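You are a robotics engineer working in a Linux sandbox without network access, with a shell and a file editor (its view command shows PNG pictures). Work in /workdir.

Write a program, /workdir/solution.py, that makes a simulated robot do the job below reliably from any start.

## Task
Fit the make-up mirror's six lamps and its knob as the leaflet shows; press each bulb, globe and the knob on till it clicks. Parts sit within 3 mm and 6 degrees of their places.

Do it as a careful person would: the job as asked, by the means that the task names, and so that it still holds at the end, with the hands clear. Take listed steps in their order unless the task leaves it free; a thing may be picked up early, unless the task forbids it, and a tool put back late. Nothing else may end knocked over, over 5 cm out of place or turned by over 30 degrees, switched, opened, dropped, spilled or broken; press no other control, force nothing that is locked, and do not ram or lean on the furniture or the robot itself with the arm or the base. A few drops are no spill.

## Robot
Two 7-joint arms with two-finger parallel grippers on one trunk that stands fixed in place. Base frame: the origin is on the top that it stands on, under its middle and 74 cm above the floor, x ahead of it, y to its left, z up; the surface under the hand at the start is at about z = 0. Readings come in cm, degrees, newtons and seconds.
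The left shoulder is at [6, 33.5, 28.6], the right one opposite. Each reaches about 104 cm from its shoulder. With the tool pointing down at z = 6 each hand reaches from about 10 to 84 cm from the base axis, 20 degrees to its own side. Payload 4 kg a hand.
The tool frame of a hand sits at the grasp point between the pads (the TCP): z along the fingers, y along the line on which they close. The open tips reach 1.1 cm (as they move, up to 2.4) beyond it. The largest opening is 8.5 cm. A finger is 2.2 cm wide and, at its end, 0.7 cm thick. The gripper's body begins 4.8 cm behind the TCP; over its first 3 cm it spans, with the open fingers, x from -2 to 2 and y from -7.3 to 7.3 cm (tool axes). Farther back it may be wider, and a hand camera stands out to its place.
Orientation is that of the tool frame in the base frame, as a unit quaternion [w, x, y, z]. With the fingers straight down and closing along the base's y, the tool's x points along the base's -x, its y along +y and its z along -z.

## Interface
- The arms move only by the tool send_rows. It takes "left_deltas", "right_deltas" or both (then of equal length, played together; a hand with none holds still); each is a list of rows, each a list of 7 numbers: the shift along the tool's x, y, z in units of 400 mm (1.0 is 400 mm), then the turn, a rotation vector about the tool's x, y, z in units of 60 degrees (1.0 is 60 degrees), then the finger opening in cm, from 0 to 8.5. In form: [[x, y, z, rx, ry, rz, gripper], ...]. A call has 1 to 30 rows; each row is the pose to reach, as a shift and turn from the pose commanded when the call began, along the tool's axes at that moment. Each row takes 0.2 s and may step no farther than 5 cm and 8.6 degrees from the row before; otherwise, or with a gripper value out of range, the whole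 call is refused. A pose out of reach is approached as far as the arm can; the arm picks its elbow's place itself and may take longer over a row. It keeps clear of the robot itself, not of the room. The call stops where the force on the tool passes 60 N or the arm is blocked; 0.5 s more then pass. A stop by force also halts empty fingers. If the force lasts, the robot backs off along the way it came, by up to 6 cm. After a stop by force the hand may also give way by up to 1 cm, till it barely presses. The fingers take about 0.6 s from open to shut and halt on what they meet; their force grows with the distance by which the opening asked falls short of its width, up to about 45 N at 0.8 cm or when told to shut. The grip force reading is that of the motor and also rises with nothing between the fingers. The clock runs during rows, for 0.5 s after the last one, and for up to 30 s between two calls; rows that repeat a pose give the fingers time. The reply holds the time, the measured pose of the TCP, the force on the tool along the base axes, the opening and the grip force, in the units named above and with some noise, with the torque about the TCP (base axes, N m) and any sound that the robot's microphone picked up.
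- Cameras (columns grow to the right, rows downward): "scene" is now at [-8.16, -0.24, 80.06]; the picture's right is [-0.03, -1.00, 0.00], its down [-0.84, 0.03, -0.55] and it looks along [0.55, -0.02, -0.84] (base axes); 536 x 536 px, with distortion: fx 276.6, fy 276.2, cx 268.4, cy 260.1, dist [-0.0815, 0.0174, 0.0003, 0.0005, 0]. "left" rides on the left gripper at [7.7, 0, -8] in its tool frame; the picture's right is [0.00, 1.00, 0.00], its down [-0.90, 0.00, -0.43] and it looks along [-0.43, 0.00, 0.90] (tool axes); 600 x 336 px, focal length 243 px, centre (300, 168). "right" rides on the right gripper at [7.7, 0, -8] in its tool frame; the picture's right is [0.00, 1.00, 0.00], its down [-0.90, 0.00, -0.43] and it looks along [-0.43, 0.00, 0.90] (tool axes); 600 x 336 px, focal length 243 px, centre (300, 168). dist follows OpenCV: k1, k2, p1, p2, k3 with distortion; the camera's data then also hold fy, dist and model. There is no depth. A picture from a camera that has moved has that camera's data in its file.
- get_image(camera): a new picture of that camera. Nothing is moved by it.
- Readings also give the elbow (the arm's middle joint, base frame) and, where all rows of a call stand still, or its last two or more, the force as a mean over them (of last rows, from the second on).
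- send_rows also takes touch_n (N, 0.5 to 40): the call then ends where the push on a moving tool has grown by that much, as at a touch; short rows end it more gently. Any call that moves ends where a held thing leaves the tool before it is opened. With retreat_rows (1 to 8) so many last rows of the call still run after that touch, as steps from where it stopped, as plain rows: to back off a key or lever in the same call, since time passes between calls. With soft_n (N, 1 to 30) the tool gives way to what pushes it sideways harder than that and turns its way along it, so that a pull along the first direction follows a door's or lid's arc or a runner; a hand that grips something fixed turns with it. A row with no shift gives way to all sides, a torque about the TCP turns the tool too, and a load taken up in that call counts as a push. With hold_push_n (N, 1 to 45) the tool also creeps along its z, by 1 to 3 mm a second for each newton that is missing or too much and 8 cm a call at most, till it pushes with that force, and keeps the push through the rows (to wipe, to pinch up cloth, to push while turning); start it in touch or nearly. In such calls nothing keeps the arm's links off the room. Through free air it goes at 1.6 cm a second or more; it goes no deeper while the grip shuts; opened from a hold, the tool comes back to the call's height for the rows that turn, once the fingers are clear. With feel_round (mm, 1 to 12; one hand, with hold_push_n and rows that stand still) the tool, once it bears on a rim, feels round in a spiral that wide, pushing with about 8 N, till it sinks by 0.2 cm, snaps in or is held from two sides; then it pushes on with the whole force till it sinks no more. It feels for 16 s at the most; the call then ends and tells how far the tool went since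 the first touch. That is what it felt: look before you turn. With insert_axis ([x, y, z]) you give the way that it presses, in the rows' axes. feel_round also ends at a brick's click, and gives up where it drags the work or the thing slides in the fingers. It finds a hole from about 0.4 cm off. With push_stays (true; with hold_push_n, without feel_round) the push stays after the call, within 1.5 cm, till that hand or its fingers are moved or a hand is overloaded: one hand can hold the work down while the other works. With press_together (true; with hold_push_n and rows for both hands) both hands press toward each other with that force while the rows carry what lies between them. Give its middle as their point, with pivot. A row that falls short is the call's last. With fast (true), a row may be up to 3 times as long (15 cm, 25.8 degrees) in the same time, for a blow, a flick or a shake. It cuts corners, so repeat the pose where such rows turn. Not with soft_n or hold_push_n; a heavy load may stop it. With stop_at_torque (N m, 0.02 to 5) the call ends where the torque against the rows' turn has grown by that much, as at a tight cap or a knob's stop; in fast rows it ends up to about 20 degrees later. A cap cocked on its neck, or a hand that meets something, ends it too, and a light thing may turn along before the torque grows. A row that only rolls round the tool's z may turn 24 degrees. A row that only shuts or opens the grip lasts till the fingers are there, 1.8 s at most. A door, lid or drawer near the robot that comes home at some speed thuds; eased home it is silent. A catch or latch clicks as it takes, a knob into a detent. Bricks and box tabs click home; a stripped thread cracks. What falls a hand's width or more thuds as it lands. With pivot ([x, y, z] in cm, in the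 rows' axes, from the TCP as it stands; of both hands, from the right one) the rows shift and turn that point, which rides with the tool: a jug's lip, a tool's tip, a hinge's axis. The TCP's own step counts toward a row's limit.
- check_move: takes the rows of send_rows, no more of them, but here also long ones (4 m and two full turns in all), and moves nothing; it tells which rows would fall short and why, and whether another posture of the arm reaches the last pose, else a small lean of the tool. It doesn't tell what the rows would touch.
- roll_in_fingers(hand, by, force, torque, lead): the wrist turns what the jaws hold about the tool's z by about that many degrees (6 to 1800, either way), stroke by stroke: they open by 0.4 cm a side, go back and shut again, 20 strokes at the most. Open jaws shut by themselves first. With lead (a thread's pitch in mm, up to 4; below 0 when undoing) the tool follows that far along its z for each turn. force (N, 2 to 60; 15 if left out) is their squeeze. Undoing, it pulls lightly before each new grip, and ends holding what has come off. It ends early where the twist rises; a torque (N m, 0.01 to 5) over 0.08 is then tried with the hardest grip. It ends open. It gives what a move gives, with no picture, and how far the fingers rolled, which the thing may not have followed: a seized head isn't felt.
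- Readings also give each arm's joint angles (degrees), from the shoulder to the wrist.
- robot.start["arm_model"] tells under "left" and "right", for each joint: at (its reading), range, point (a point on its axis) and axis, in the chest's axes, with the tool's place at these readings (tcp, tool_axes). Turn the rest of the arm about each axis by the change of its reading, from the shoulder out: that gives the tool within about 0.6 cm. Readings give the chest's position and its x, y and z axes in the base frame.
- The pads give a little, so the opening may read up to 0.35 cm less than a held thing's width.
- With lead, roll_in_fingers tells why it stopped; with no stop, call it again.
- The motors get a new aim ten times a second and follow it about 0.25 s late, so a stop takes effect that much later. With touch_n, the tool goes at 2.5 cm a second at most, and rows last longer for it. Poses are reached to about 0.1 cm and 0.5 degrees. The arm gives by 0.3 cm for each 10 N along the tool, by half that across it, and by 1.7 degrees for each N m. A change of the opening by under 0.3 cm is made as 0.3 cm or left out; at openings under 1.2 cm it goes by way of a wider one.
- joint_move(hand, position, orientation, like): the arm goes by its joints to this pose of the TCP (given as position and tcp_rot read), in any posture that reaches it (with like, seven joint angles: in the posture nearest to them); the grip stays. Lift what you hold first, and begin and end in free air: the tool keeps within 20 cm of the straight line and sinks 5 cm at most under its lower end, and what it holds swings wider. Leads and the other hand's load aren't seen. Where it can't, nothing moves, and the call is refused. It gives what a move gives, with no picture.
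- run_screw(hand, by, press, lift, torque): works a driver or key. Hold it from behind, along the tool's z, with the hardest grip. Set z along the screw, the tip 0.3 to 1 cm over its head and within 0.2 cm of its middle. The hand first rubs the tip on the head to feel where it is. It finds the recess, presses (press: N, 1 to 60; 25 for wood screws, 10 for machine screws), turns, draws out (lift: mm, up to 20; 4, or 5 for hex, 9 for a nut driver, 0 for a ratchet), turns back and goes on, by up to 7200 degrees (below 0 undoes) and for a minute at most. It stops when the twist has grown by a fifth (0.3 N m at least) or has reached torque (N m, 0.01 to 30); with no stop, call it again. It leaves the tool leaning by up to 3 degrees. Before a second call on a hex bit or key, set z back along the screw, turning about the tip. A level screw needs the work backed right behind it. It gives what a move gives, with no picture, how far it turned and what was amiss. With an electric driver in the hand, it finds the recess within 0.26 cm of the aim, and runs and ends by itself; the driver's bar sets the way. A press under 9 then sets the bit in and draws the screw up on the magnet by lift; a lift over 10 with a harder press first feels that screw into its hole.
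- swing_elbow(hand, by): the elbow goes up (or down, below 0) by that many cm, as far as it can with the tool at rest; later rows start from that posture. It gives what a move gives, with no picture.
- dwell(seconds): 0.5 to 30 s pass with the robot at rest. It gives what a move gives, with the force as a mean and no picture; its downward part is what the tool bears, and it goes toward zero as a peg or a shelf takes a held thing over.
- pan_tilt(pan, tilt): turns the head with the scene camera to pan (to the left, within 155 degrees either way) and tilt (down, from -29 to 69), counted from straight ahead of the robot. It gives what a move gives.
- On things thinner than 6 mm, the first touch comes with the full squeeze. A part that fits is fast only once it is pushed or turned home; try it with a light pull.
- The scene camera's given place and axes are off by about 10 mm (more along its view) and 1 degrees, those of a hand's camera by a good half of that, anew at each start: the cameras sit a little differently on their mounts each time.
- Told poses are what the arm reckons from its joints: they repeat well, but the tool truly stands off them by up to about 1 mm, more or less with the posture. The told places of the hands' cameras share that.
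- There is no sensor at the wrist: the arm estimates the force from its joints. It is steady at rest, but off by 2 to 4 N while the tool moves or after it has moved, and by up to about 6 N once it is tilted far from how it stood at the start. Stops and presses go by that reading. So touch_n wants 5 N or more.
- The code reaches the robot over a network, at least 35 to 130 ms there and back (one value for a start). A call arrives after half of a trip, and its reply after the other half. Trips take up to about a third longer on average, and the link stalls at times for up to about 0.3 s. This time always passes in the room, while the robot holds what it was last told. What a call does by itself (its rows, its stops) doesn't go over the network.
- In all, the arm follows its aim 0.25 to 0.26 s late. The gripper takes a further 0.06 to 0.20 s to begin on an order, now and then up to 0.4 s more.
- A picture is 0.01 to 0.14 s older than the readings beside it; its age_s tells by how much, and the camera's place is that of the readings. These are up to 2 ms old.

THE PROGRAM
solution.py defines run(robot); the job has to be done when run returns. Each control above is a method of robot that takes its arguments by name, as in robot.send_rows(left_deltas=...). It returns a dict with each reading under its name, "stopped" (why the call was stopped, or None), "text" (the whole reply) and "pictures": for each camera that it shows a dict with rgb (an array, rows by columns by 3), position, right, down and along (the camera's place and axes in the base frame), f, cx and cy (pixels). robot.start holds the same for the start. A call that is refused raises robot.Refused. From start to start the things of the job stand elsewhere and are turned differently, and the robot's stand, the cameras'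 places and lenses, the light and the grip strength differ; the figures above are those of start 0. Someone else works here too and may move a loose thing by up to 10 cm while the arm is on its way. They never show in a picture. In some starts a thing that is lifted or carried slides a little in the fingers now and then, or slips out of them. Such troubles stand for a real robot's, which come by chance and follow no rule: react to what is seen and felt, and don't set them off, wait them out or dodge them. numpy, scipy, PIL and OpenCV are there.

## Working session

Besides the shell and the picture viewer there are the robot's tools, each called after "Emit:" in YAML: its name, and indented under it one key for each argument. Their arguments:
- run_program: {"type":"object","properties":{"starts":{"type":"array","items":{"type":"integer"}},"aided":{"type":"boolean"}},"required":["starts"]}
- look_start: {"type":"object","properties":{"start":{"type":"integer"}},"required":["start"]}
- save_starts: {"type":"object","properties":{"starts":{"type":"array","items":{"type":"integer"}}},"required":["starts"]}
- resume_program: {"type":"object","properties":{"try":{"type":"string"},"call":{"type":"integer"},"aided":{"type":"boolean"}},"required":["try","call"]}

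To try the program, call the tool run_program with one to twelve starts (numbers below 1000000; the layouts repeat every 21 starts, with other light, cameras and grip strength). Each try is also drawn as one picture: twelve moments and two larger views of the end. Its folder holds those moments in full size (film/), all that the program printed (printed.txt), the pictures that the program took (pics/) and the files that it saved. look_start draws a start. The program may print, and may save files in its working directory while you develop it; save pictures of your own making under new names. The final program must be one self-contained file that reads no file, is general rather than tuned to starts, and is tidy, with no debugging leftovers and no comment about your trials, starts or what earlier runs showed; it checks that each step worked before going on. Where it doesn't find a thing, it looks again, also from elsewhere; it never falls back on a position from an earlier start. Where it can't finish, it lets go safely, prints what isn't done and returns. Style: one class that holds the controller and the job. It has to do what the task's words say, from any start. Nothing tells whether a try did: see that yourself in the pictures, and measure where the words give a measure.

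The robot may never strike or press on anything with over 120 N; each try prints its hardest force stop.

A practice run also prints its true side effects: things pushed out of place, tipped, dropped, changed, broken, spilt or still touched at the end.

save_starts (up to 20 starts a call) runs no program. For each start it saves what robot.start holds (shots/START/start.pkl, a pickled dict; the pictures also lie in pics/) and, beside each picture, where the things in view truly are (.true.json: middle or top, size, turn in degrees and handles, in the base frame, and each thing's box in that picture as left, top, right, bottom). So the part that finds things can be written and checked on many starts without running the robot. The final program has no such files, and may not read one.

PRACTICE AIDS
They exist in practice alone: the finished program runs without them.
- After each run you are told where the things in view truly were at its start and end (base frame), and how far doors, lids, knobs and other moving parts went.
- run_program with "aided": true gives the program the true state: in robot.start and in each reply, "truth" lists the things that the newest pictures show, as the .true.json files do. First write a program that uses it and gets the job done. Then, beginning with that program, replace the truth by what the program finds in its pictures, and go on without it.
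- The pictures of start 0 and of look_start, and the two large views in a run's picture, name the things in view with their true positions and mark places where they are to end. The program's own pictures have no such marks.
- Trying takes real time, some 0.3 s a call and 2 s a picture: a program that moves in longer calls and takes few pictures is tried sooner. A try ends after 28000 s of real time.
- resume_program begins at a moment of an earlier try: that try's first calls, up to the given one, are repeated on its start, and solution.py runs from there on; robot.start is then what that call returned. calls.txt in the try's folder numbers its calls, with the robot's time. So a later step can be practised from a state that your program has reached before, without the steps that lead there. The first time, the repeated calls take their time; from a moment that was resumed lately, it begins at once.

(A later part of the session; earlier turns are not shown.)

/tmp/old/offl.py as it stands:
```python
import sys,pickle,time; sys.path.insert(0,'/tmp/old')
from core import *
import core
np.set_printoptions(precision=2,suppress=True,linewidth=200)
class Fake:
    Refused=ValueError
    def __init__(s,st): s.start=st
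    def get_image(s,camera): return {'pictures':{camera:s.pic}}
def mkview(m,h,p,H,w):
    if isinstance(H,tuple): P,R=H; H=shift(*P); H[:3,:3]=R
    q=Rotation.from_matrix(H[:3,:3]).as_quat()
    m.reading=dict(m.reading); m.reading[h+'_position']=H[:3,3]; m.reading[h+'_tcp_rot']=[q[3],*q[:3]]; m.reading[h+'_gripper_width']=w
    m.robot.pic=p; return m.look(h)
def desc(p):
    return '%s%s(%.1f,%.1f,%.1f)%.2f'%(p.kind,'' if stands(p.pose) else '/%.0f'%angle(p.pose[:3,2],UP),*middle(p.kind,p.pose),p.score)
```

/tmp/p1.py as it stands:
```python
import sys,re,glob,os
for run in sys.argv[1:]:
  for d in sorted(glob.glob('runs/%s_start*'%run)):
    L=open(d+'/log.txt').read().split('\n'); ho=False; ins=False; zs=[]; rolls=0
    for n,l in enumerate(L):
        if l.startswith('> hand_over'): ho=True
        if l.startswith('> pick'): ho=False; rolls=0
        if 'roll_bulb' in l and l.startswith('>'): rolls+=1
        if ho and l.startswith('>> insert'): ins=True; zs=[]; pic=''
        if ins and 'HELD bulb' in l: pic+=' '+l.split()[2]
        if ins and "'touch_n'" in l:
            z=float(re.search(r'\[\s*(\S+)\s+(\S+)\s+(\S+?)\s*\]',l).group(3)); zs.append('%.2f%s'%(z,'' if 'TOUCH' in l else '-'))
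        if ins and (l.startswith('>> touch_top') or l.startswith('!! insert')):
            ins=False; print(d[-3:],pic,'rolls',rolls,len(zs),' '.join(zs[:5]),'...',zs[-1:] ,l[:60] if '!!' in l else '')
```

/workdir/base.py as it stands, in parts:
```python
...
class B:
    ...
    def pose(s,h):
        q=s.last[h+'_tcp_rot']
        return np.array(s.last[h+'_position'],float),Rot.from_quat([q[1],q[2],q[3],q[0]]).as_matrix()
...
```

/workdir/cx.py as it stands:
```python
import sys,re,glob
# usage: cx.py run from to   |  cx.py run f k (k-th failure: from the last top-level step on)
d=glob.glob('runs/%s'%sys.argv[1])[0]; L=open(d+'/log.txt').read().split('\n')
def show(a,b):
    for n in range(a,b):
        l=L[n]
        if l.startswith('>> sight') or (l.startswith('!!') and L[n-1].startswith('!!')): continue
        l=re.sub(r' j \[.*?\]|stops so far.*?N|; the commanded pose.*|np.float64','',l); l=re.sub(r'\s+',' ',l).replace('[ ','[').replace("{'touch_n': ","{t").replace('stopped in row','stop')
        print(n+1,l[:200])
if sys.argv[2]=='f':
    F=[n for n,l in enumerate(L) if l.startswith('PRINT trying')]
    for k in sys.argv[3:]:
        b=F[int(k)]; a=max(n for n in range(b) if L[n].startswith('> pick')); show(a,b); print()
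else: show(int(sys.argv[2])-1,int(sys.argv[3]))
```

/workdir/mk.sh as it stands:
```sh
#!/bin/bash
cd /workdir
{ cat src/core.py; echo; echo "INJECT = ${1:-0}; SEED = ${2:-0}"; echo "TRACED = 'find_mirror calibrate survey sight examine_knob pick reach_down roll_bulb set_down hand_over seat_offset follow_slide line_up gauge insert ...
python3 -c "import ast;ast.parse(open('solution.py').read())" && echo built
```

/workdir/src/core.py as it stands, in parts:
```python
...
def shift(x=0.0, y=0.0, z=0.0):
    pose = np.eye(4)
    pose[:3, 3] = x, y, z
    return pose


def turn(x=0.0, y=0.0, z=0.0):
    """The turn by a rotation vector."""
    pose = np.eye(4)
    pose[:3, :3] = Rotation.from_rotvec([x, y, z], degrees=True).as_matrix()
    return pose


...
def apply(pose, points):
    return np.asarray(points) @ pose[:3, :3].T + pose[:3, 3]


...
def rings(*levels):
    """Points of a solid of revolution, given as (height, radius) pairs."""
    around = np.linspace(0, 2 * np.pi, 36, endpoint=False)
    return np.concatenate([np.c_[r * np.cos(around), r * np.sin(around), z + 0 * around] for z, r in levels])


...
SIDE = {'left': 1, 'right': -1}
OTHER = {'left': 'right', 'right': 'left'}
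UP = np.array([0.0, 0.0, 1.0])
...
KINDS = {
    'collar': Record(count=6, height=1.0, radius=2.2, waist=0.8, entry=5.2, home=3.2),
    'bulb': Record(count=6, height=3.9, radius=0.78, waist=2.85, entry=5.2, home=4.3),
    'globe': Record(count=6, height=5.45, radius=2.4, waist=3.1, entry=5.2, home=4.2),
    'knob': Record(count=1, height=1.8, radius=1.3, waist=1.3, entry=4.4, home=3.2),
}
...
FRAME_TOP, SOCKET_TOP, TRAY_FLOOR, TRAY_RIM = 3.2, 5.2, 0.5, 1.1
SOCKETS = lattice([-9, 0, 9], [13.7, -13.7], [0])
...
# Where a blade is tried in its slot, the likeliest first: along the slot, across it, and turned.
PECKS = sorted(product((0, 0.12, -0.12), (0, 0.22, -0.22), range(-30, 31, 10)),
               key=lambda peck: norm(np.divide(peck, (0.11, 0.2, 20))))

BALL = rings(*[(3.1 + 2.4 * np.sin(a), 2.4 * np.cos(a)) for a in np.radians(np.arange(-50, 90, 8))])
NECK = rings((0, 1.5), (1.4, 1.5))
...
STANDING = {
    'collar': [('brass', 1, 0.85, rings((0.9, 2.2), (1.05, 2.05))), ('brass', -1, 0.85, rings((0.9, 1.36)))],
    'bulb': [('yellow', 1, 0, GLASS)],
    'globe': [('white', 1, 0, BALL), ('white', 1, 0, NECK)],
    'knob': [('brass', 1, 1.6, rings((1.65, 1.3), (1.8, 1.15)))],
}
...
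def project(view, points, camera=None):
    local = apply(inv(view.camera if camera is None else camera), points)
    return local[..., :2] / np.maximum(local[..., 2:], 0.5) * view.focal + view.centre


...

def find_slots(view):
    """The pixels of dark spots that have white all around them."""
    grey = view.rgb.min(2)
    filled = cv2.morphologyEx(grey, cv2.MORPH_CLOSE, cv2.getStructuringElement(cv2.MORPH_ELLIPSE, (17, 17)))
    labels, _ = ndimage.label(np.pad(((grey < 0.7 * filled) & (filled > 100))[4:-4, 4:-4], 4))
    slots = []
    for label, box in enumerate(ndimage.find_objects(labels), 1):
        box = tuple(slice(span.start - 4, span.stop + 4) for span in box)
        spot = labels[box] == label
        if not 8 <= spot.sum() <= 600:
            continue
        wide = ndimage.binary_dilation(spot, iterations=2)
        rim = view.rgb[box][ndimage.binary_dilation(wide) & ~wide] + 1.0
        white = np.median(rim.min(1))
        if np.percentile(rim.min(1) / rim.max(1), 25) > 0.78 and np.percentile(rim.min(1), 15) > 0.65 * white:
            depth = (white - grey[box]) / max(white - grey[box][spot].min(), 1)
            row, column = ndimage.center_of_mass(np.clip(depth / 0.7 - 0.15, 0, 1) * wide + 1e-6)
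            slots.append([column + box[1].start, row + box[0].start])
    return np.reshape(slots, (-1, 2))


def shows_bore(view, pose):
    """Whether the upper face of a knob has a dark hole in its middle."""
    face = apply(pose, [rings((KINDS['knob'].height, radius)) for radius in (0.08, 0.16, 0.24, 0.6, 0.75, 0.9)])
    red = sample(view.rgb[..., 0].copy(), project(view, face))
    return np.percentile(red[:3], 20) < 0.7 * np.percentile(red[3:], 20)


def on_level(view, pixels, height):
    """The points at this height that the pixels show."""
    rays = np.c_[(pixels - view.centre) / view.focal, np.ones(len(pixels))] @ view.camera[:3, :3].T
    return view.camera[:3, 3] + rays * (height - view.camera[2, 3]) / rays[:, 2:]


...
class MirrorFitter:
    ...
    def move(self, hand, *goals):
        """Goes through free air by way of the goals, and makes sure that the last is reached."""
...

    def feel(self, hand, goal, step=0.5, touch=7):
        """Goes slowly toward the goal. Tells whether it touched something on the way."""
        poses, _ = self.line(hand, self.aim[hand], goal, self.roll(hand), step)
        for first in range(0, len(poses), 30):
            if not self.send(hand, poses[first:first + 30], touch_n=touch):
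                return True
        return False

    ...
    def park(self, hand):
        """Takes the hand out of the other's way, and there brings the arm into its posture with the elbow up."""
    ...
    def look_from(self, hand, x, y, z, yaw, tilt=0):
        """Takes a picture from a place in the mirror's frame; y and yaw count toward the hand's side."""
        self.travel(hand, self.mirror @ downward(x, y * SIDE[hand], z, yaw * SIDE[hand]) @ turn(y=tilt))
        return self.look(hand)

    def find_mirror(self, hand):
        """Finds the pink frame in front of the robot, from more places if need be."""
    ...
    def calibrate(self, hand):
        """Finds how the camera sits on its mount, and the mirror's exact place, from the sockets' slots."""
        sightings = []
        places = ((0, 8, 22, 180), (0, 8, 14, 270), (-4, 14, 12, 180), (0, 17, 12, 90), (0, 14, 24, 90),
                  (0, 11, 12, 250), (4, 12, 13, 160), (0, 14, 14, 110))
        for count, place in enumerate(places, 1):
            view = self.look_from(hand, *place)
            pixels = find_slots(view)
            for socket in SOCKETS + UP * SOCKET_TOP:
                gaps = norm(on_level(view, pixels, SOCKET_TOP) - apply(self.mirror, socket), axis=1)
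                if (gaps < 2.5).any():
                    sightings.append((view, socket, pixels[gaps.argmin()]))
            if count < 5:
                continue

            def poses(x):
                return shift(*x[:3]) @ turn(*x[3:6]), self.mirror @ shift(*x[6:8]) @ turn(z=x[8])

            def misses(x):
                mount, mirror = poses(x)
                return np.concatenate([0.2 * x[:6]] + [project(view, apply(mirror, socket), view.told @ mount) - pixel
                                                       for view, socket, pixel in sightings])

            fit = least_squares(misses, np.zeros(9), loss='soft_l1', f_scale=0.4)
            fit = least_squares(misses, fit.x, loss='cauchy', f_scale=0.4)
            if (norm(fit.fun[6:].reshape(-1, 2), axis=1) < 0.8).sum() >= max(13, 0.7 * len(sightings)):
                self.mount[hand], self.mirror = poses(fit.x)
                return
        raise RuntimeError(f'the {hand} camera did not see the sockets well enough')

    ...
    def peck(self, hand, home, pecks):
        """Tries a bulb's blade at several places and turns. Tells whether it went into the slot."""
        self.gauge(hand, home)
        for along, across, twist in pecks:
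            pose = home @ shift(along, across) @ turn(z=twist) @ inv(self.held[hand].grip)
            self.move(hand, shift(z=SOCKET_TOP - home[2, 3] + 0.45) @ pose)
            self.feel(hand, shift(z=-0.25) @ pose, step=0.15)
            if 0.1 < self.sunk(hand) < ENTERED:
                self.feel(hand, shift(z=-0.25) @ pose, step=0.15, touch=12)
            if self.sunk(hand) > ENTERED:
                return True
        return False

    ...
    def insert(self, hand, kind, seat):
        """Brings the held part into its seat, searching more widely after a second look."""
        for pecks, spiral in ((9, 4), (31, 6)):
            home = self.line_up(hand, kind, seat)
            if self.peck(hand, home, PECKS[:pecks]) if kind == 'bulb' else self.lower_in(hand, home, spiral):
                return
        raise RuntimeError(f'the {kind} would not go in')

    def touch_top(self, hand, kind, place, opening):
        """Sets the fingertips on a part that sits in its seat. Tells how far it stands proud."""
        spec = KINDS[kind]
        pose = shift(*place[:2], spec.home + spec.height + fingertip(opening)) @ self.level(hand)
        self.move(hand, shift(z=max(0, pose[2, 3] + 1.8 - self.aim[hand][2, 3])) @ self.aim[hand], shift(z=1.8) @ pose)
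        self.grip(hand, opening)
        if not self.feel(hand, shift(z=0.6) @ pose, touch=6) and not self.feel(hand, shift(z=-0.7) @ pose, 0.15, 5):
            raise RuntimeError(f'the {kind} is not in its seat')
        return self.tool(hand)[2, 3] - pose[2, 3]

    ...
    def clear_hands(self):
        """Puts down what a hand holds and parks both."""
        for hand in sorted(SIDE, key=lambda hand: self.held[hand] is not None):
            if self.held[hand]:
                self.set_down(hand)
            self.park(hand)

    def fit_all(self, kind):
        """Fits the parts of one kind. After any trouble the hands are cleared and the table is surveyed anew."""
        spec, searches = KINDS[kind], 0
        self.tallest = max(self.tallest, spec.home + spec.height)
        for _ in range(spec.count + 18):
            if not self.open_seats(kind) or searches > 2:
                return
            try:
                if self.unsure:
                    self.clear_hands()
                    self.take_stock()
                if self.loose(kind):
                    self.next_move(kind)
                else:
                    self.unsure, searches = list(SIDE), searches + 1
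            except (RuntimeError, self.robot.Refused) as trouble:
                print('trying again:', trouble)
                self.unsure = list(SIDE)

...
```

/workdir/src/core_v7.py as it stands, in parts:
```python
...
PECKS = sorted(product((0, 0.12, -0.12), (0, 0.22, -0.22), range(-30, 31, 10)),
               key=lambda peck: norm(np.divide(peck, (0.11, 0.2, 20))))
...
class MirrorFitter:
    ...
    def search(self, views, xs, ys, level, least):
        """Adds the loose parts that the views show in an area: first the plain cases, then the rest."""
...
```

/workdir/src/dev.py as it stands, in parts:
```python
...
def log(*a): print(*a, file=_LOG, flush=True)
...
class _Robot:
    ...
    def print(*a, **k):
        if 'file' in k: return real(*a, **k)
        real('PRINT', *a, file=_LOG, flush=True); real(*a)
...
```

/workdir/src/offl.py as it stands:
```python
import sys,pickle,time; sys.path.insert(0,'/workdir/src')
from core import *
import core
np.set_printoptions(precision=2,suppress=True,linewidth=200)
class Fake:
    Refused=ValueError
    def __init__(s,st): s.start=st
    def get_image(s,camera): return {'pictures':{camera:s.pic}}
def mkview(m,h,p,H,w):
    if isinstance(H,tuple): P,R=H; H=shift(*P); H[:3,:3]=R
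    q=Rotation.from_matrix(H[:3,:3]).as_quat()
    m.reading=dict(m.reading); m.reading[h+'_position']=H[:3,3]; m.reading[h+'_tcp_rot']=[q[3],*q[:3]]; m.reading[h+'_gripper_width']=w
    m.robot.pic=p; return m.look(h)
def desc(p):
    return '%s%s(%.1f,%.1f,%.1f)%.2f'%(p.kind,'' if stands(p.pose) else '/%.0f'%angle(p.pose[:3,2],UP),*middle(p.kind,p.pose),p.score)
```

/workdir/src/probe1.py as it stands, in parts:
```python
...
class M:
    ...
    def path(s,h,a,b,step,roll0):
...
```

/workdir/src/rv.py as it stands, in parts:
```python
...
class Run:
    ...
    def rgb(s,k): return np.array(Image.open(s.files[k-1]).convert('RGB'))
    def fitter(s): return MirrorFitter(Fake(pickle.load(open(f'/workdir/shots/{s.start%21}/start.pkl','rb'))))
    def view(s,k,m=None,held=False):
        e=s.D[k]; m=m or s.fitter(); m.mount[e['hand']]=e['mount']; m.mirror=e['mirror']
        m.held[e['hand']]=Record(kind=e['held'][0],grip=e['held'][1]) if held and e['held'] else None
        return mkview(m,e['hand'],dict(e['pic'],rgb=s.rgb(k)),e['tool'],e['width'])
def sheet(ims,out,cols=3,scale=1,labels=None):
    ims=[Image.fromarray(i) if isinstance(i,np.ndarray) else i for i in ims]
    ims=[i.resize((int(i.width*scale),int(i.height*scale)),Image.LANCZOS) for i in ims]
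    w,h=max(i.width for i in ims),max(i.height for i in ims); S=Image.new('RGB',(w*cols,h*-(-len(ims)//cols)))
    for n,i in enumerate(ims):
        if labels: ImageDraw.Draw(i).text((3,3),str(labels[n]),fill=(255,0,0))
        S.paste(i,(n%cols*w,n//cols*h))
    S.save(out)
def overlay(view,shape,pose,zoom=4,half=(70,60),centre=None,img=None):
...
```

```bash
cd /workdir && python3 - <<'E'
s=open('src/core.py').read()
i=s.index("def find_slots(view):"); j=s.index("def shows_bore(")
s=s[:i]+'''def find_slots(view):
    """The pixels of deep black spots that have white all around them, and would be of a slot's size on a socket."""
    grey = view.rgb.min(2)
    filled = cv2.morphologyEx(grey, cv2.MORPH_CLOSE, cv2.getStructuringElement(cv2.MORPH_ELLIPSE, (17, 17)))
    labels, _ = ndimage.label(np.pad(((grey < 0.7 * filled) & (filled > 100))[4:-4, 4:-4], 4))
    slots = []
    for label, box in enumerate(ndimage.find_objects(labels), 1):
        box = tuple(slice(span.start - 4, span.stop + 4) for span in box)
        spot = labels[box] == label
        if not 8 <= spot.sum() <= 600:
            continue
        wide = ndimage.binary_dilation(spot, iterations=2)
        rim = view.rgb[box][ndimage.binary_dilation(wide) & ~wide] + 1.0
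        white, black = np.median(rim.min(1)), grey[box][spot].min()
        if np.percentile(rim.min(1) / rim.max(1), 25) < 0.78 or np.percentile(rim.min(1), 15) < 0.65 * white:
            continue
        depth = (white - grey[box]) / max(white - black, 1)
        row, column = ndimage.center_of_mass(np.clip(depth / 0.7 - 0.15, 0, 1) * wide + 1e-6)
        pixel = np.array([column + box[1].start, row + box[0].start])
        sides = np.diff(on_level(view, pixel + np.array([[1, 0], [0, 0], [0, 1]]), SOCKET_TOP), axis=0)
        if black < 0.5 * white and 0.3 < spot.sum() * norm(np.cross(*sides)) < 1.2:
            slots.append(pixel)
    return np.reshape(slots, (-1, 2))


'''+s[j:]
s=s.replace('"""The pixels of deep black spots that have white all around them, and would be of a slot\'s size on a socket."""','"""The pixels of black spots that have white all around them and the size of a socket\'s slot."""')
a="""            self.clear_hands()
            self.find_mirror('right')
            for hand in ('right', 'left'):
                self.park(OTHER[hand])
                self.calibrate(hand)
            for kind in KINDS:
"""
b="""            self.get_bearings()
            for kind in KINDS:
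"""
assert a in s; s=s.replace(a,b)
a="""    def fit_all(self, kind):
"""
b="""    def get_bearings(self):
        \"\"\"Finds the mirror and calibrates both hand cameras on it, from other heights if that fails.\"\"\"
        for rise in (0, 3, -1):
            try:
                self.clear_hands()
                self.find_mirror('left' if rise > 0 else 'right')
                for hand in ('right', 'left'):
                    self.park(OTHER[hand])
                    self.calibrate(hand, rise)
                return
            except (RuntimeError, self.robot.Refused) as trouble:
                print('trying again:', trouble)
        raise RuntimeError('the mirror could not be measured')

    def fit_all(self, kind):
"""
assert a in s; s=s.replace(a,b)
open('src/core.py','w').write(s)
E
grep -n "def calibrate" -A36 src/core.py | head -5; cat > /tmp/s3.py <<'E'
import sys; sys.path.insert(0,'/workdir/src')
from rv import *
T=[];F=[]
for d in sorted(glob.glob('runs/02[478]_start*')):
    r=Run(os.path.basename(d)); m=r.fitter()
    if r.start==126: continue
    for h in SIDE:
        e0=[e for e in r.D.values() if e['hand']==h and e['stack']==['survey']][0]
        for k,e in r.D.items():
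            cal=e['stack']==['calibrate']; so='seat_offset' in e['stack'] and e['held'][0] in('collar','bulb')
            if e['hand']!=h or not (cal or so): continue
            if cal: e['mount']=e0['mount']; e['mirror']=e0['mirror']
            v=r.view(k,m); S=find_slots(v); P=on_level(v,S,SOCKET_TOP); n=0
            for s in SOCKETS+UP*SOCKET_TOP:
                g=norm(P-apply(m.mirror,s),axis=1)
                for i in np.where(g<2.5)[0]: (T if g[i]<.4 else F).append((round(g[i],2),cal,r.start,k)); n+=g[i]<.4
            if so and not n: print('none',r.start,k)
print(len(T),len(F),sum(f[1] for f in F),[f for f in F if f[0]<1.2])
E
python3 /tmp/s3.py
```

```text
604:    def calibrate(self, hand):
605-        """Finds how the camera sits on its mount, and the mirror's exact place, from the sockets' slots."""
606-        sightings = []
607-        places = ((0, 8, 22, 180), (0, 8, 14, 270), (-4, 14, 12, 180), (0, 17, 12, 90), (0, 14, 24, 90),
608-                  (0, 11, 12, 250), (4, 12, 13, 160), (0, 14, 14, 110))
1895 28 11 [(np.float64(0.42), True, 107, 2), (np.float64(0.41), True, 107, 2), (np.float64(0.4), False, 123, 47), (np.float64(0.44), False, 131, 47)]
```

```bash
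cd /workdir && python3 - <<'E'
s=open('src/core.py').read()
s=s.replace("def calibrate(self, hand):","def calibrate(self, hand, rise):")
a="""        for count, place in enumerate(places, 1):
            view = self.look_from(hand, *place)
"""
b="""        for count, (x, y, z, yaw) in enumerate(places, 1):
            view = self.look_from(hand, x, y, z + rise, yaw)
"""
assert a in s; s=s.replace(a,b)
a=s[s.index("            def poses(x):"):s.index("            fit = least_squares(misses, np.zeros(9)")]
print(a)
b='''            def poses(errors):
                return shift(*errors[:3]) @ turn(*errors[3:6]), self.mirror @ shift(*errors[6:8]) @ turn(z=errors[8])

            def misses(errors):
                mount, mirror = poses(errors)
                pixel_misses = [project(view, apply(mirror, socket), view.told @ mount) - pixel
                                for view, socket, pixel in sightings]
                return np.concatenate([0.2 * errors[:6], *pixel_misses])

'''
s=s.replace(a,b)
s=s.replace("for rise in (0, 3, -1):","for rise, seeker in ((0, 'right'), (3, 'left'), (6, 'right')):").replace("self.find_mirror('left' if rise > 0 else 'right')","self.find_mirror(seeker)")
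open('src/core.py','w').write(s)
E
awk 'length>120' src/core.py; cat > /tmp/s4.py <<'E'
import sys; sys.path.insert(0,'/workdir/src')
from rv import *
import core
ls=core.least_squares; last=[None]
def spy(*a,**k): last[0]=ls(*a,**k); return last[0]
core.least_squares=spy
out=[]
for d in sorted(glob.glob('runs/02[478]_start*')+glob.glob('runs/018_start*')):
    r=Run(os.path.basename(d)); m=r.fitter()
    for hand in ('right','left'):
        ks=[k for k,e in r.D.items() if e['hand']==hand and e['stack']==['calibrate']]; it=iter(ks); m.mirror=r.D[ks[0]]['mirror']; used=[]
        def lf(h,*a):
            k=next(it); used.append(k); mir=m.mirror; v=r.view(k,m); m.mirror=mir; return v
        m.look_from=lf
        try: m.calibrate(hand,0); ok=True
        except (RuntimeError,StopIteration): ok=False
        e=norm(last[0].fun[6:].reshape(-1,2),axis=1); out.append((ok,len(used),len(ks),len(e),(e<.8).sum(),np.median(e),r.start,norm(m.mount[hand][:3,3]),*m.mirror[:2,3]))
A=np.array(out); print(len(A),'ok',A[:,0].sum(),'views',np.bincount(A[:,1].astype(int)),'before',np.bincount(A[:,2].astype(int)),'inliers',np.percentile(A[:,4],[0,10,50]),'share',np.percentile(A[:,4]/A[:,3],[0,10,50]),'mount',np.percentile(A[:,7],[50,90,100]))
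print(A[(A[:,6]==126)|(A[:,0]==0)|(A[:,4]<15)])
E
python3 /tmp/s4.py
```

```text
            def poses(x):
                return shift(*x[:3]) @ turn(*x[3:6]), self.mirror @ shift(*x[6:8]) @ turn(z=x[8])

            def misses(x):
                mount, mirror = poses(x)
                return np.concatenate([0.2 * x[:6]] + [project(view, apply(mirror, socket), view.told @ mount) - pixel
                                                       for view, socket, pixel in sightings])


96 ok 96.0 views [ 0  0  0  0  0 95  1] before [ 0  0  0  0  0 94  1  0  1] inliers [14. 17. 17.] share [0.79 0.94 1.  ] mount [0.73 1.24 2.19]
[[  1.     5.     5.    17.    14.     0.23 107.     0.7   47.16  -6.03]
 [  1.     5.     5.    19.    15.     0.34 126.     1.48  47.01  -6.03]
 [  1.     5.     8.    17.    17.     0.21 126.     1.    47.02  -6.05]]
```

```bash
cd /workdir && python3 /tmp/p1.py 028 | awk '$5>4 || $6>4' | head -20; for s in 128 134; do python3 cx.py 028_start$s f 0 | grep -v "^[0-9]*  #" | cut -c1-140| head -24; done
```

```text
124  63 rolls 2 10 10.02- 9.33 9.15 9.15 9.26 ... ['8.54'] 
125  59 rolls 0 3 9.99- 9.49 8.71- ... ['8.71-'] 
127  59 rolls 0 9 10.05- 9.40 9.25 9.30 9.39 ... ['8.60-'] 
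127  70 rolls 0 3 9.98- 9.42 8.63 ... ['8.63'] 
127  81 rolls 0 8 10.10- 9.53 9.54 9.51 9.53 ... ['8.73'] 
128  76 rolls 0 6 10.12- 9.50 9.49 9.46 9.49 ... ['8.70-'] 
130  63 rolls 0 3 9.99- 9.23 8.45- ... ['8.45-'] 
131  83 rolls 0 11 10.08- 9.49 9.26 9.30 9.36 ... ['8.72-'] 
131  105 rolls 0 3 9.99- 9.43 8.67- ... ['8.67-'] 
132  59 rolls 0 3 9.98- 9.35 8.60 ... ['8.60'] 
134  63 64 rolls 0 53 10.06- 9.55 9.50 9.36 9.36 ... ['9.50'] !! insert RuntimeError('the bulb would not go in')
353 > pick right bulb(44.1,-31.3,2.5)0.99 grasp([44.11 -31.27 4.87] open 3.0 tilt 0 cost 0.3)
356  [0. 1. 0. 0. 0. 0.]]
358  = moved [-0.09 -0.05] turned 0.0 
360 >> reach_down right bulb(44.0,-31.3,2.5)0.99 grasp([44.02 -31.31 4.87] open 3.0 tilt 0 cost 0.0)
362 >>> sight right bulb(44.0,-31.3,2.5)0.99
364  = moved [-0.02 0.03] turned 0.0 
367 >>> sight right bulb(44.0,-31.3,2.5)0.99
369  = moved [-0.01 0.05] turned 0.0 
372  = pick True
373 > fit right bulb 3
374 >> insert right bulb 3
375 >>> line_up right bulb 3
377 >>>> seat_offset right bulb 3
379 >>>>> follow_slide right 
380  = seat_offset [0.04 0.08 0. ]
381  = line_up [47.02 -19.62 4.3 ]
382 >>> gauge right [47.02 -19.62 4.3 ]
407 >>> line_up right bulb 3
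409 >>>> seat_offset right bulb 3
411 >>>>> follow_slide right 
412  = seat_offset [0.02 0.06 0. ]
413  = line_up [47. -19.65 4.3 ]
414 >>> gauge right [47. -19.65 4.3 ]
487 !! insert RuntimeError('the bulb would not go in')
499 > pick left bulb/90(60.1,19.9,1.3)0.80 grasp([58.5 18.03 3.54] open 1.8 tilt 0 cost 11.4)
502  [0. 1. 0. 0. 0. 0.]
503  [0. 0. 0. 0. 0. 30.]]
505  = moved [-0.09 0.11] turned 2.0 
507 >> reach_down left bulb/90(60.1,19.9,1.3)0.80 grasp([58.14 18.39 3.31] open 1.8 tilt 10 cost 10.9)
509 >>> sight left bulb/90(60.1,19.9,1.3)0.80
511  = moved [-0.02 0. ] turned 0.0 
514 >>> sight left bulb/90(60.0,20.0,1.3)0.80
516  = moved [-0.04 -0.01] turned 0.0 
521  = pick True
522 > hand_over left
534 > fit right bulb 2
535 >> insert right bulb 2
536 >>> line_up right bulb 2
538 >>>> seat_offset right bulb 2
540 >>>>> follow_slide right 
541  = seat_offset [-0.01 -0.01 -0. ]
542  = line_up [47.01 7.66 4.3 ]
543 >>> gauge right [47.01 7.66 4.3 ]
568 >>> line_up right bulb 2
570 >>>> seat_offset right bulb 2
572 >>>>> follow_slide right 
573  = seat_offset [-0.02 -0. -0. ]
574  = line_up [47. 7.67 4.3 ]
```

```bash
cd /workdir && python3 cx.py 028_start128 370 396 | cut -c1-130; python3 cx.py 028_start128 410 412 | cut -c1-130; sed -n 417,486p runs/028_start128/log.txt | grep touch_n | awk '{printf "%s ", $6}'; echo; cat > /tmp/k11.py <<'E'
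import sys,re; sys.path.insert(0,'/workdir/src')
from rv import *
ims=[];lab=[]
for name,ks in (('028_start128',None),('028_start134',None),('024_start109',[74,75])):
    r=Run(name); m=r.fitter()
    for k in ks or [k for k,e in r.D.items() if e['held'] and e['held'][0]=='bulb' and e['hand']=='right']:
        e=r.D[k]; v=r.view(k,m); pose=e['tool']@e['held'][1]
        ims.append(overlay(v,STANDING['bulb'],pose,3,(33,45),project(v,apply(pose,[0,0,2])))); lab.append('%s:%d w%.2f'%(name[-3:],k,e['width']))
sheet(ims,'/workdir/v/s.png',7,1,lab)
E
python3 /tmp/k11.py
```

```text
370  #212 331.5 r [43.97 -31.27 4.85] n2 err [-0.03 0.02 -0.02] [-0.2 -0.1 -0. ] F [1 1 2] w 1.56 
371  #213 332.8 r [44.04 -31.3 13.87] n3 err [0.04 -0.01 0.02] [-0.2 0.1 -0. ] F [2 0 1] w 1.56 
372  = pick True
373 > fit right bulb 3
374 >> insert right bulb 3
375 >>> line_up right bulb 3
376  #214 336.2 r [42.96 -19.69 13.82] n14 err [-0.04 0. -0.03] [-0.3 0.1 0.2] F [3 0 1] w 1.56 
377 >>>> seat_offset right bulb 3
378  #215 pic 51 right HELD bulb tool x [1. 0. -0.01] 
379 >>>>> follow_slide right 
380  = seat_offset [0.04 0.08 0. ]
381  = line_up [47.02 -19.62 4.3 ]
382 >>> gauge right [47.02 -19.62 4.3 ]
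383  #216 337.6 r [47.67 -19.62 13.81] n2 err [0.03 -0. -0.04] [-0.1 -0. 0.1] F [1 1 1] w 1.56 
384  #217 339.8 r [47.58 -19.62 10.01] n8 err [-0.06 -0. -0.04] [-0.1 0.1 0.1] F [1 0 3] w 1.56 {t7} 
385  #218 342.0 r [47.65 -19.63 9.47] n10 err [0.01 -0.01 0.92] [-0.3 0.1 0.1] F [3 0 0] w 1.56 {t7} stop 8 (right hand): TOUCH
386  #219 342.8 r [47.54 -19.63 10.66] n1 err [-0.1 -0.01 -0.01] [-0.3 0.1 0.2] F [2 1 1] w 1.56 
387  #220 343.7 r [47.05 -19.56 9.87] n1 err [0.01 0.06 -0.05] [0.1 -0. -0.1] F [2 2 2] w 1.56 
388  #221 345.6 r [47. -19.57 9.42] n11 err [-0.04 0.05 1.1 ] [0.1 -0. -0.2] F [3 2 3] w 1.56 {t7} stop 7 (right hand): TOUCH
389  #222 346.6 r [47.02 -19.6 9.87] n2 err [-0.02 0.02 -0.05] [0.2 -0. -0.2] F [1 0 2] w 1.56 
390  #223 348.6 r [46.95 -19.6 9.46] n11 err [-0.09 0.02 1.14] [0.2 -0. -0.1] F [1 1 2] w 1.56 {t7} stop 7 (right hand): TOUCH
391  #224 349.8 r [47.1 -19.56 9.92] n3 err [0.06 0.05 -0. ] [0.1 0. 0.1] F [2 1 0] w 1.56 
392  #225 351.9 r [47. -19.63 9.31] n11 err [-0.04 -0.02 0.99] [0.1 0. -0.1] F [2 1 2] w 1.56 {t7} stop 8 (right hand): TOUCH
393  #226 353.6 r [47. -19.63 9.3 ] n7 err [-0.04 -0.02 0.98] [0.1 0. -0.1] F [2 0 0] w 1.56 {t12} stop 5 (right hand): TOUCH
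394  #227 355.0 r [46.97 -19.67 9.94] n4 err [-0.07 -0.05 0.02] [0. -0. -0.] F [1 0 0] w 1.56 
395  #228 356.9 r [47.01 -19.66 9.47] n11 err [-0.03 -0.04 1.15] [0. -0. 0.1] F [2 2 1] w 1.56 {t7} stop 7 (right hand): TOUCH
396  #229 358.8 r [47.06 -19.68 9.89] n6 err [0.03 -0.07 -0.03] [-0.2 -0.1 0. ] F [1 2 1] w 1.56 
410  #241 pic 52 right HELD bulb tool x [1. -0. -0.] 
411 >>>>> follow_slide right 
412  = seat_offset [0.02 0.06 0. ]
-19.65 -19.61 -19.63 -19.64 -19.64 -19.69 -19.69 -19.68 -19.75 -19.52 -19.61 -19.6 -19.77 -19.67 -19.68 -19.57 -19.6 -19.6 -19.64 -19.64 -19.66 -19.59 -19.73 -19.7 -19.7 -19.59 -19.62 -19.62 -19.64 -19.62 -19.63 -19.63 -19.65 -19.62 -19.73 -19.79 -19.55 -19.59 
```

View /workdir/v/s.png

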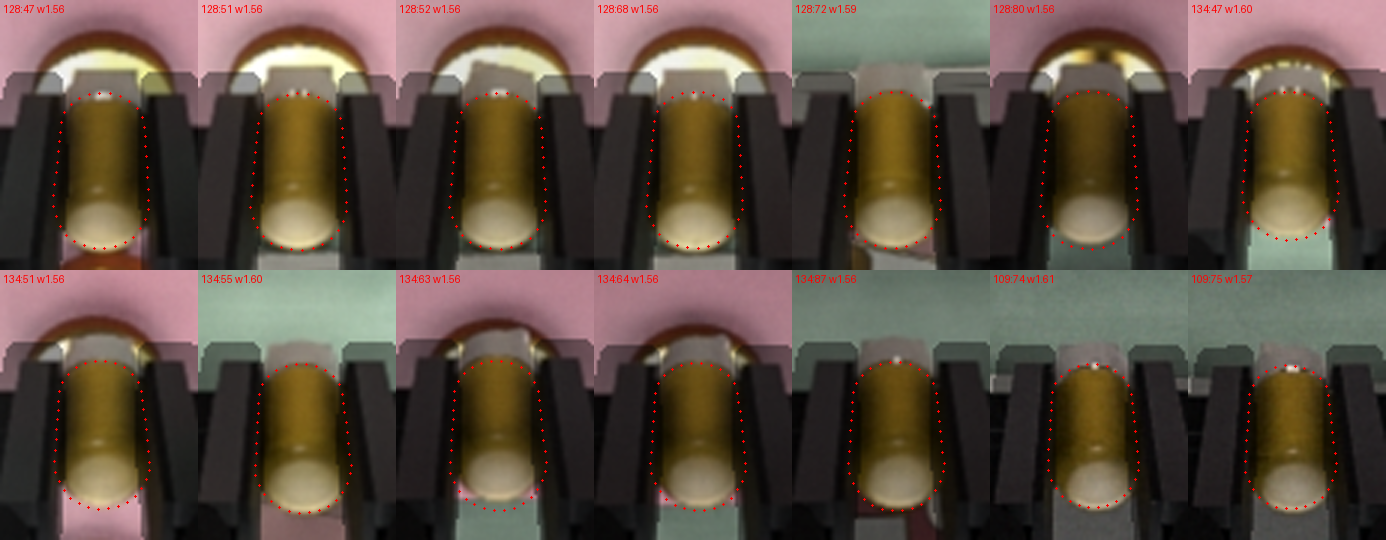

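```bash
cd /workdir && cat > /tmp/p2.py <<'E'
import sys,re,glob,os; sys.path.insert(0,'src')
import numpy as np
from core_v7 import PECKS
from collections import Counter
C={0:Counter(),1:Counter()}; first=[]
for run in sys.argv[1:]:
  for d in sorted(glob.glob('runs/%s_start*'%run)):
    L=open(d+'/log.txt').read().split('\n'); ho=False; ins=False
    for n,l in enumerate(L):
        if l.startswith('> hand_over'): ho=True
        if l.startswith('> pick'): ho=False
        if l.startswith('>> insert') and 'bulb' in l: ins=True; rnd=0; hand=l.split()[2]; seat=int(l.split()[4]); P=[]
        if ins and l.startswith('>>> gauge'): rnd+=1; cnt=-2
        if ins and "'touch_n': 7" in l:
            cnt+=1; p=np.array(re.search(r'\[\s*(\S+)\s+(\S+)\s+(\S+?)\s*\]',l).groups(),float)
            if cnt>0: P.append(p)
        if ins and (l.startswith('>> touch_top') or l.startswith('!! insert')):
            ins=False; key='fail' if '!!' in l else (rnd,PECKS[cnt-1]); C[ho][key]+=1
            if not P: continue
            y0=min((-6,-1,4),key=lambda y:abs(abs(P[0][1]-y)-13.7)); s=np.array([38+9*(seat//2),y0+13.7*(1-2*(seat%2))])
            first.append((ho,len(P)==1,*(P[0][:2]-s),hand=='left'))
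            if len(P)>1: print(d[-3:],hand[0],'ho' if ho else 'st',key,'first',(P[0][:2]-s).round(2),'last',(P[-1][:2]-s).round(2))
print(C); A=np.array(first,float)
for ho in (0,1):
    B=A[(A[:,0]==ho)&(A[:,1]==1)]; print(ho,len(B),'x',np.percentile(B[:,2],[0,5,50,95,100]).round(2),'y',np.percentile(B[:,3],[0,5,50,95,100]).round(2))
E
python3 /tmp/p2.py 027 028
```

```text
114 r ho (1, (0.12, 0, 0)) first [-0.07 -0.02] last [-0.07 -0.09]
114 r ho (1, (0.12, 0, 0)) first [ 0.04 -0.05] last [-0.08 -0.1 ]
114 r ho (1, (0, -0.22, 0)) first [ 0.02 -0.17] last [-0.17 -0.09]
115 r ho (1, (0.12, 0, 0)) first [-0.01  0.08] last [0.01 0.03]
117 r st (1, (0, 0, 20)) first [-0.08  0.05] last [-0.07  0.05]
117 l st (1, (0, 0, 20)) first [0.05 0.03] last [0.02 0.04]
118 r st (1, (0, 0, 10)) first [0.06 0.08] last [0.12 0.07]
118 r st (1, (0, 0, 20)) first [0.01 0.13] last [0.07 0.14]
119 r ho (1, (0.12, 0, 0)) first [-0.09  0.06] last [-0.06 -0.03]
122 r ho (1, (0, -0.22, 0)) first [ 0.06 -0.11] last [-0.11 -0.15]
202 r st (1, (0, 0, 20)) first [ 0.05 -0.03] last [0.01 0.03]
202 r st (1, (0, 0, -10)) first [-0.07 -0.02] last [-0.07 -0.05]
124 r ho (1, (0.12, 0, 0)) first [0.04 0.06] last [ 0.02 -0.01]
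127 r ho (1, (0.12, 0, 0)) first [-0.05  0.04] last [-0.07 -0.05]
127 r ho (1, (0.12, 0, 0)) first [ 0.09 -0.01] last [-0.02 -0.06]
128 r st fail first [0.   0.13] last [-0.22  0.11]
128 l ho (1, (0, 0, -20)) first [ 0.06 -0.01] last [ 0.   -0.02]
131 r ho (1, (0.12, 0, 0)) first [-0.06  0.01] last [-0.04 -0.03]
134 r ho fail first [-0.01  0.01] last [-0.22  0.04]
{0: Counter({(1, (0, 0, 0)): 68, (1, (0, 0, 20)): 4, (1, (0, 0, 10)): 1, (1, (0, 0, -10)): 1, 'fail': 1}), 1: Counter({(1, (0, 0, 0)): 53, (1, (0.12, 0, 0)): 8, (1, (0, -0.22, 0)): 2, (1, (0, 0, -20)): 1, 'fail': 1})}
0 68 x [-0.17 -0.06  0.03  0.13  0.53] y [-0.16 -0.1  -0.02  0.07  0.1 ]
1 53 x [-0.11 -0.06  0.04  0.1   0.12] y [-0.11 -0.07  0.01  0.11  0.15]
```

```bash
cd /workdir && python3 - <<'E'
s=open('src/core.py').read()
a=s[s.index("PECKS = sorted("):s.index("BALL = rings(")]
b="""PECKS = sorted(product((0, 0.12, -0.12), (0, 0.2, -0.2), (0, 12, -12, 24, -24)),
               key=lambda peck: norm(np.divide(peck, (0.15, 0.22, 14))))

"""
s=s.replace(a,b)
a="""            self.move(hand, shift(z=SOCKET_TOP - home[2, 3] + 0.45) @ pose)
"""
b="""            self.step_over(hand, shift(z=SOCKET_TOP - home[2, 3] + 0.45) @ pose)
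"""
assert a in s; s=s.replace(a,b)
a="""        self.move(hand, shift(z=max(0, pose[2, 3] + 1.8 - self.aim[hand][2, 3])) @ self.aim[hand], shift(z=1.8) @ pose)
"""
b="""        self.step_over(hand, shift(z=1.8) @ pose)
"""
assert a in s; s=s.replace(a,b)
a="""    def feel(self, hand, goal, step=0.5, touch=7):
"""
b="""    def step_over(self, hand, goal):
        \"\"\"Goes straight up to the goal's height before it goes sideways or turns.\"\"\"
        self.move(hand, shift(z=max(0, goal[2, 3] - self.aim[hand][2, 3])) @ self.aim[hand], goal)

    def feel(self, hand, goal, step=0.5, touch=7):
"""
s=s.replace(a,b)
s=s.replace("for pecks, spiral in ((9, 4), (31, 6)):","for pecks, spiral in ((PECKS[:15], 4), (PECKS, 6)):").replace("self.peck(hand, home, PECKS[:pecks])","self.peck(hand, home, pecks)")
open('src/core.py','w').write(s)
E
awk 'length>120' src/core.py; cp src/core.py src/core_v8.py; ./mk.sh
```

```text
built
```

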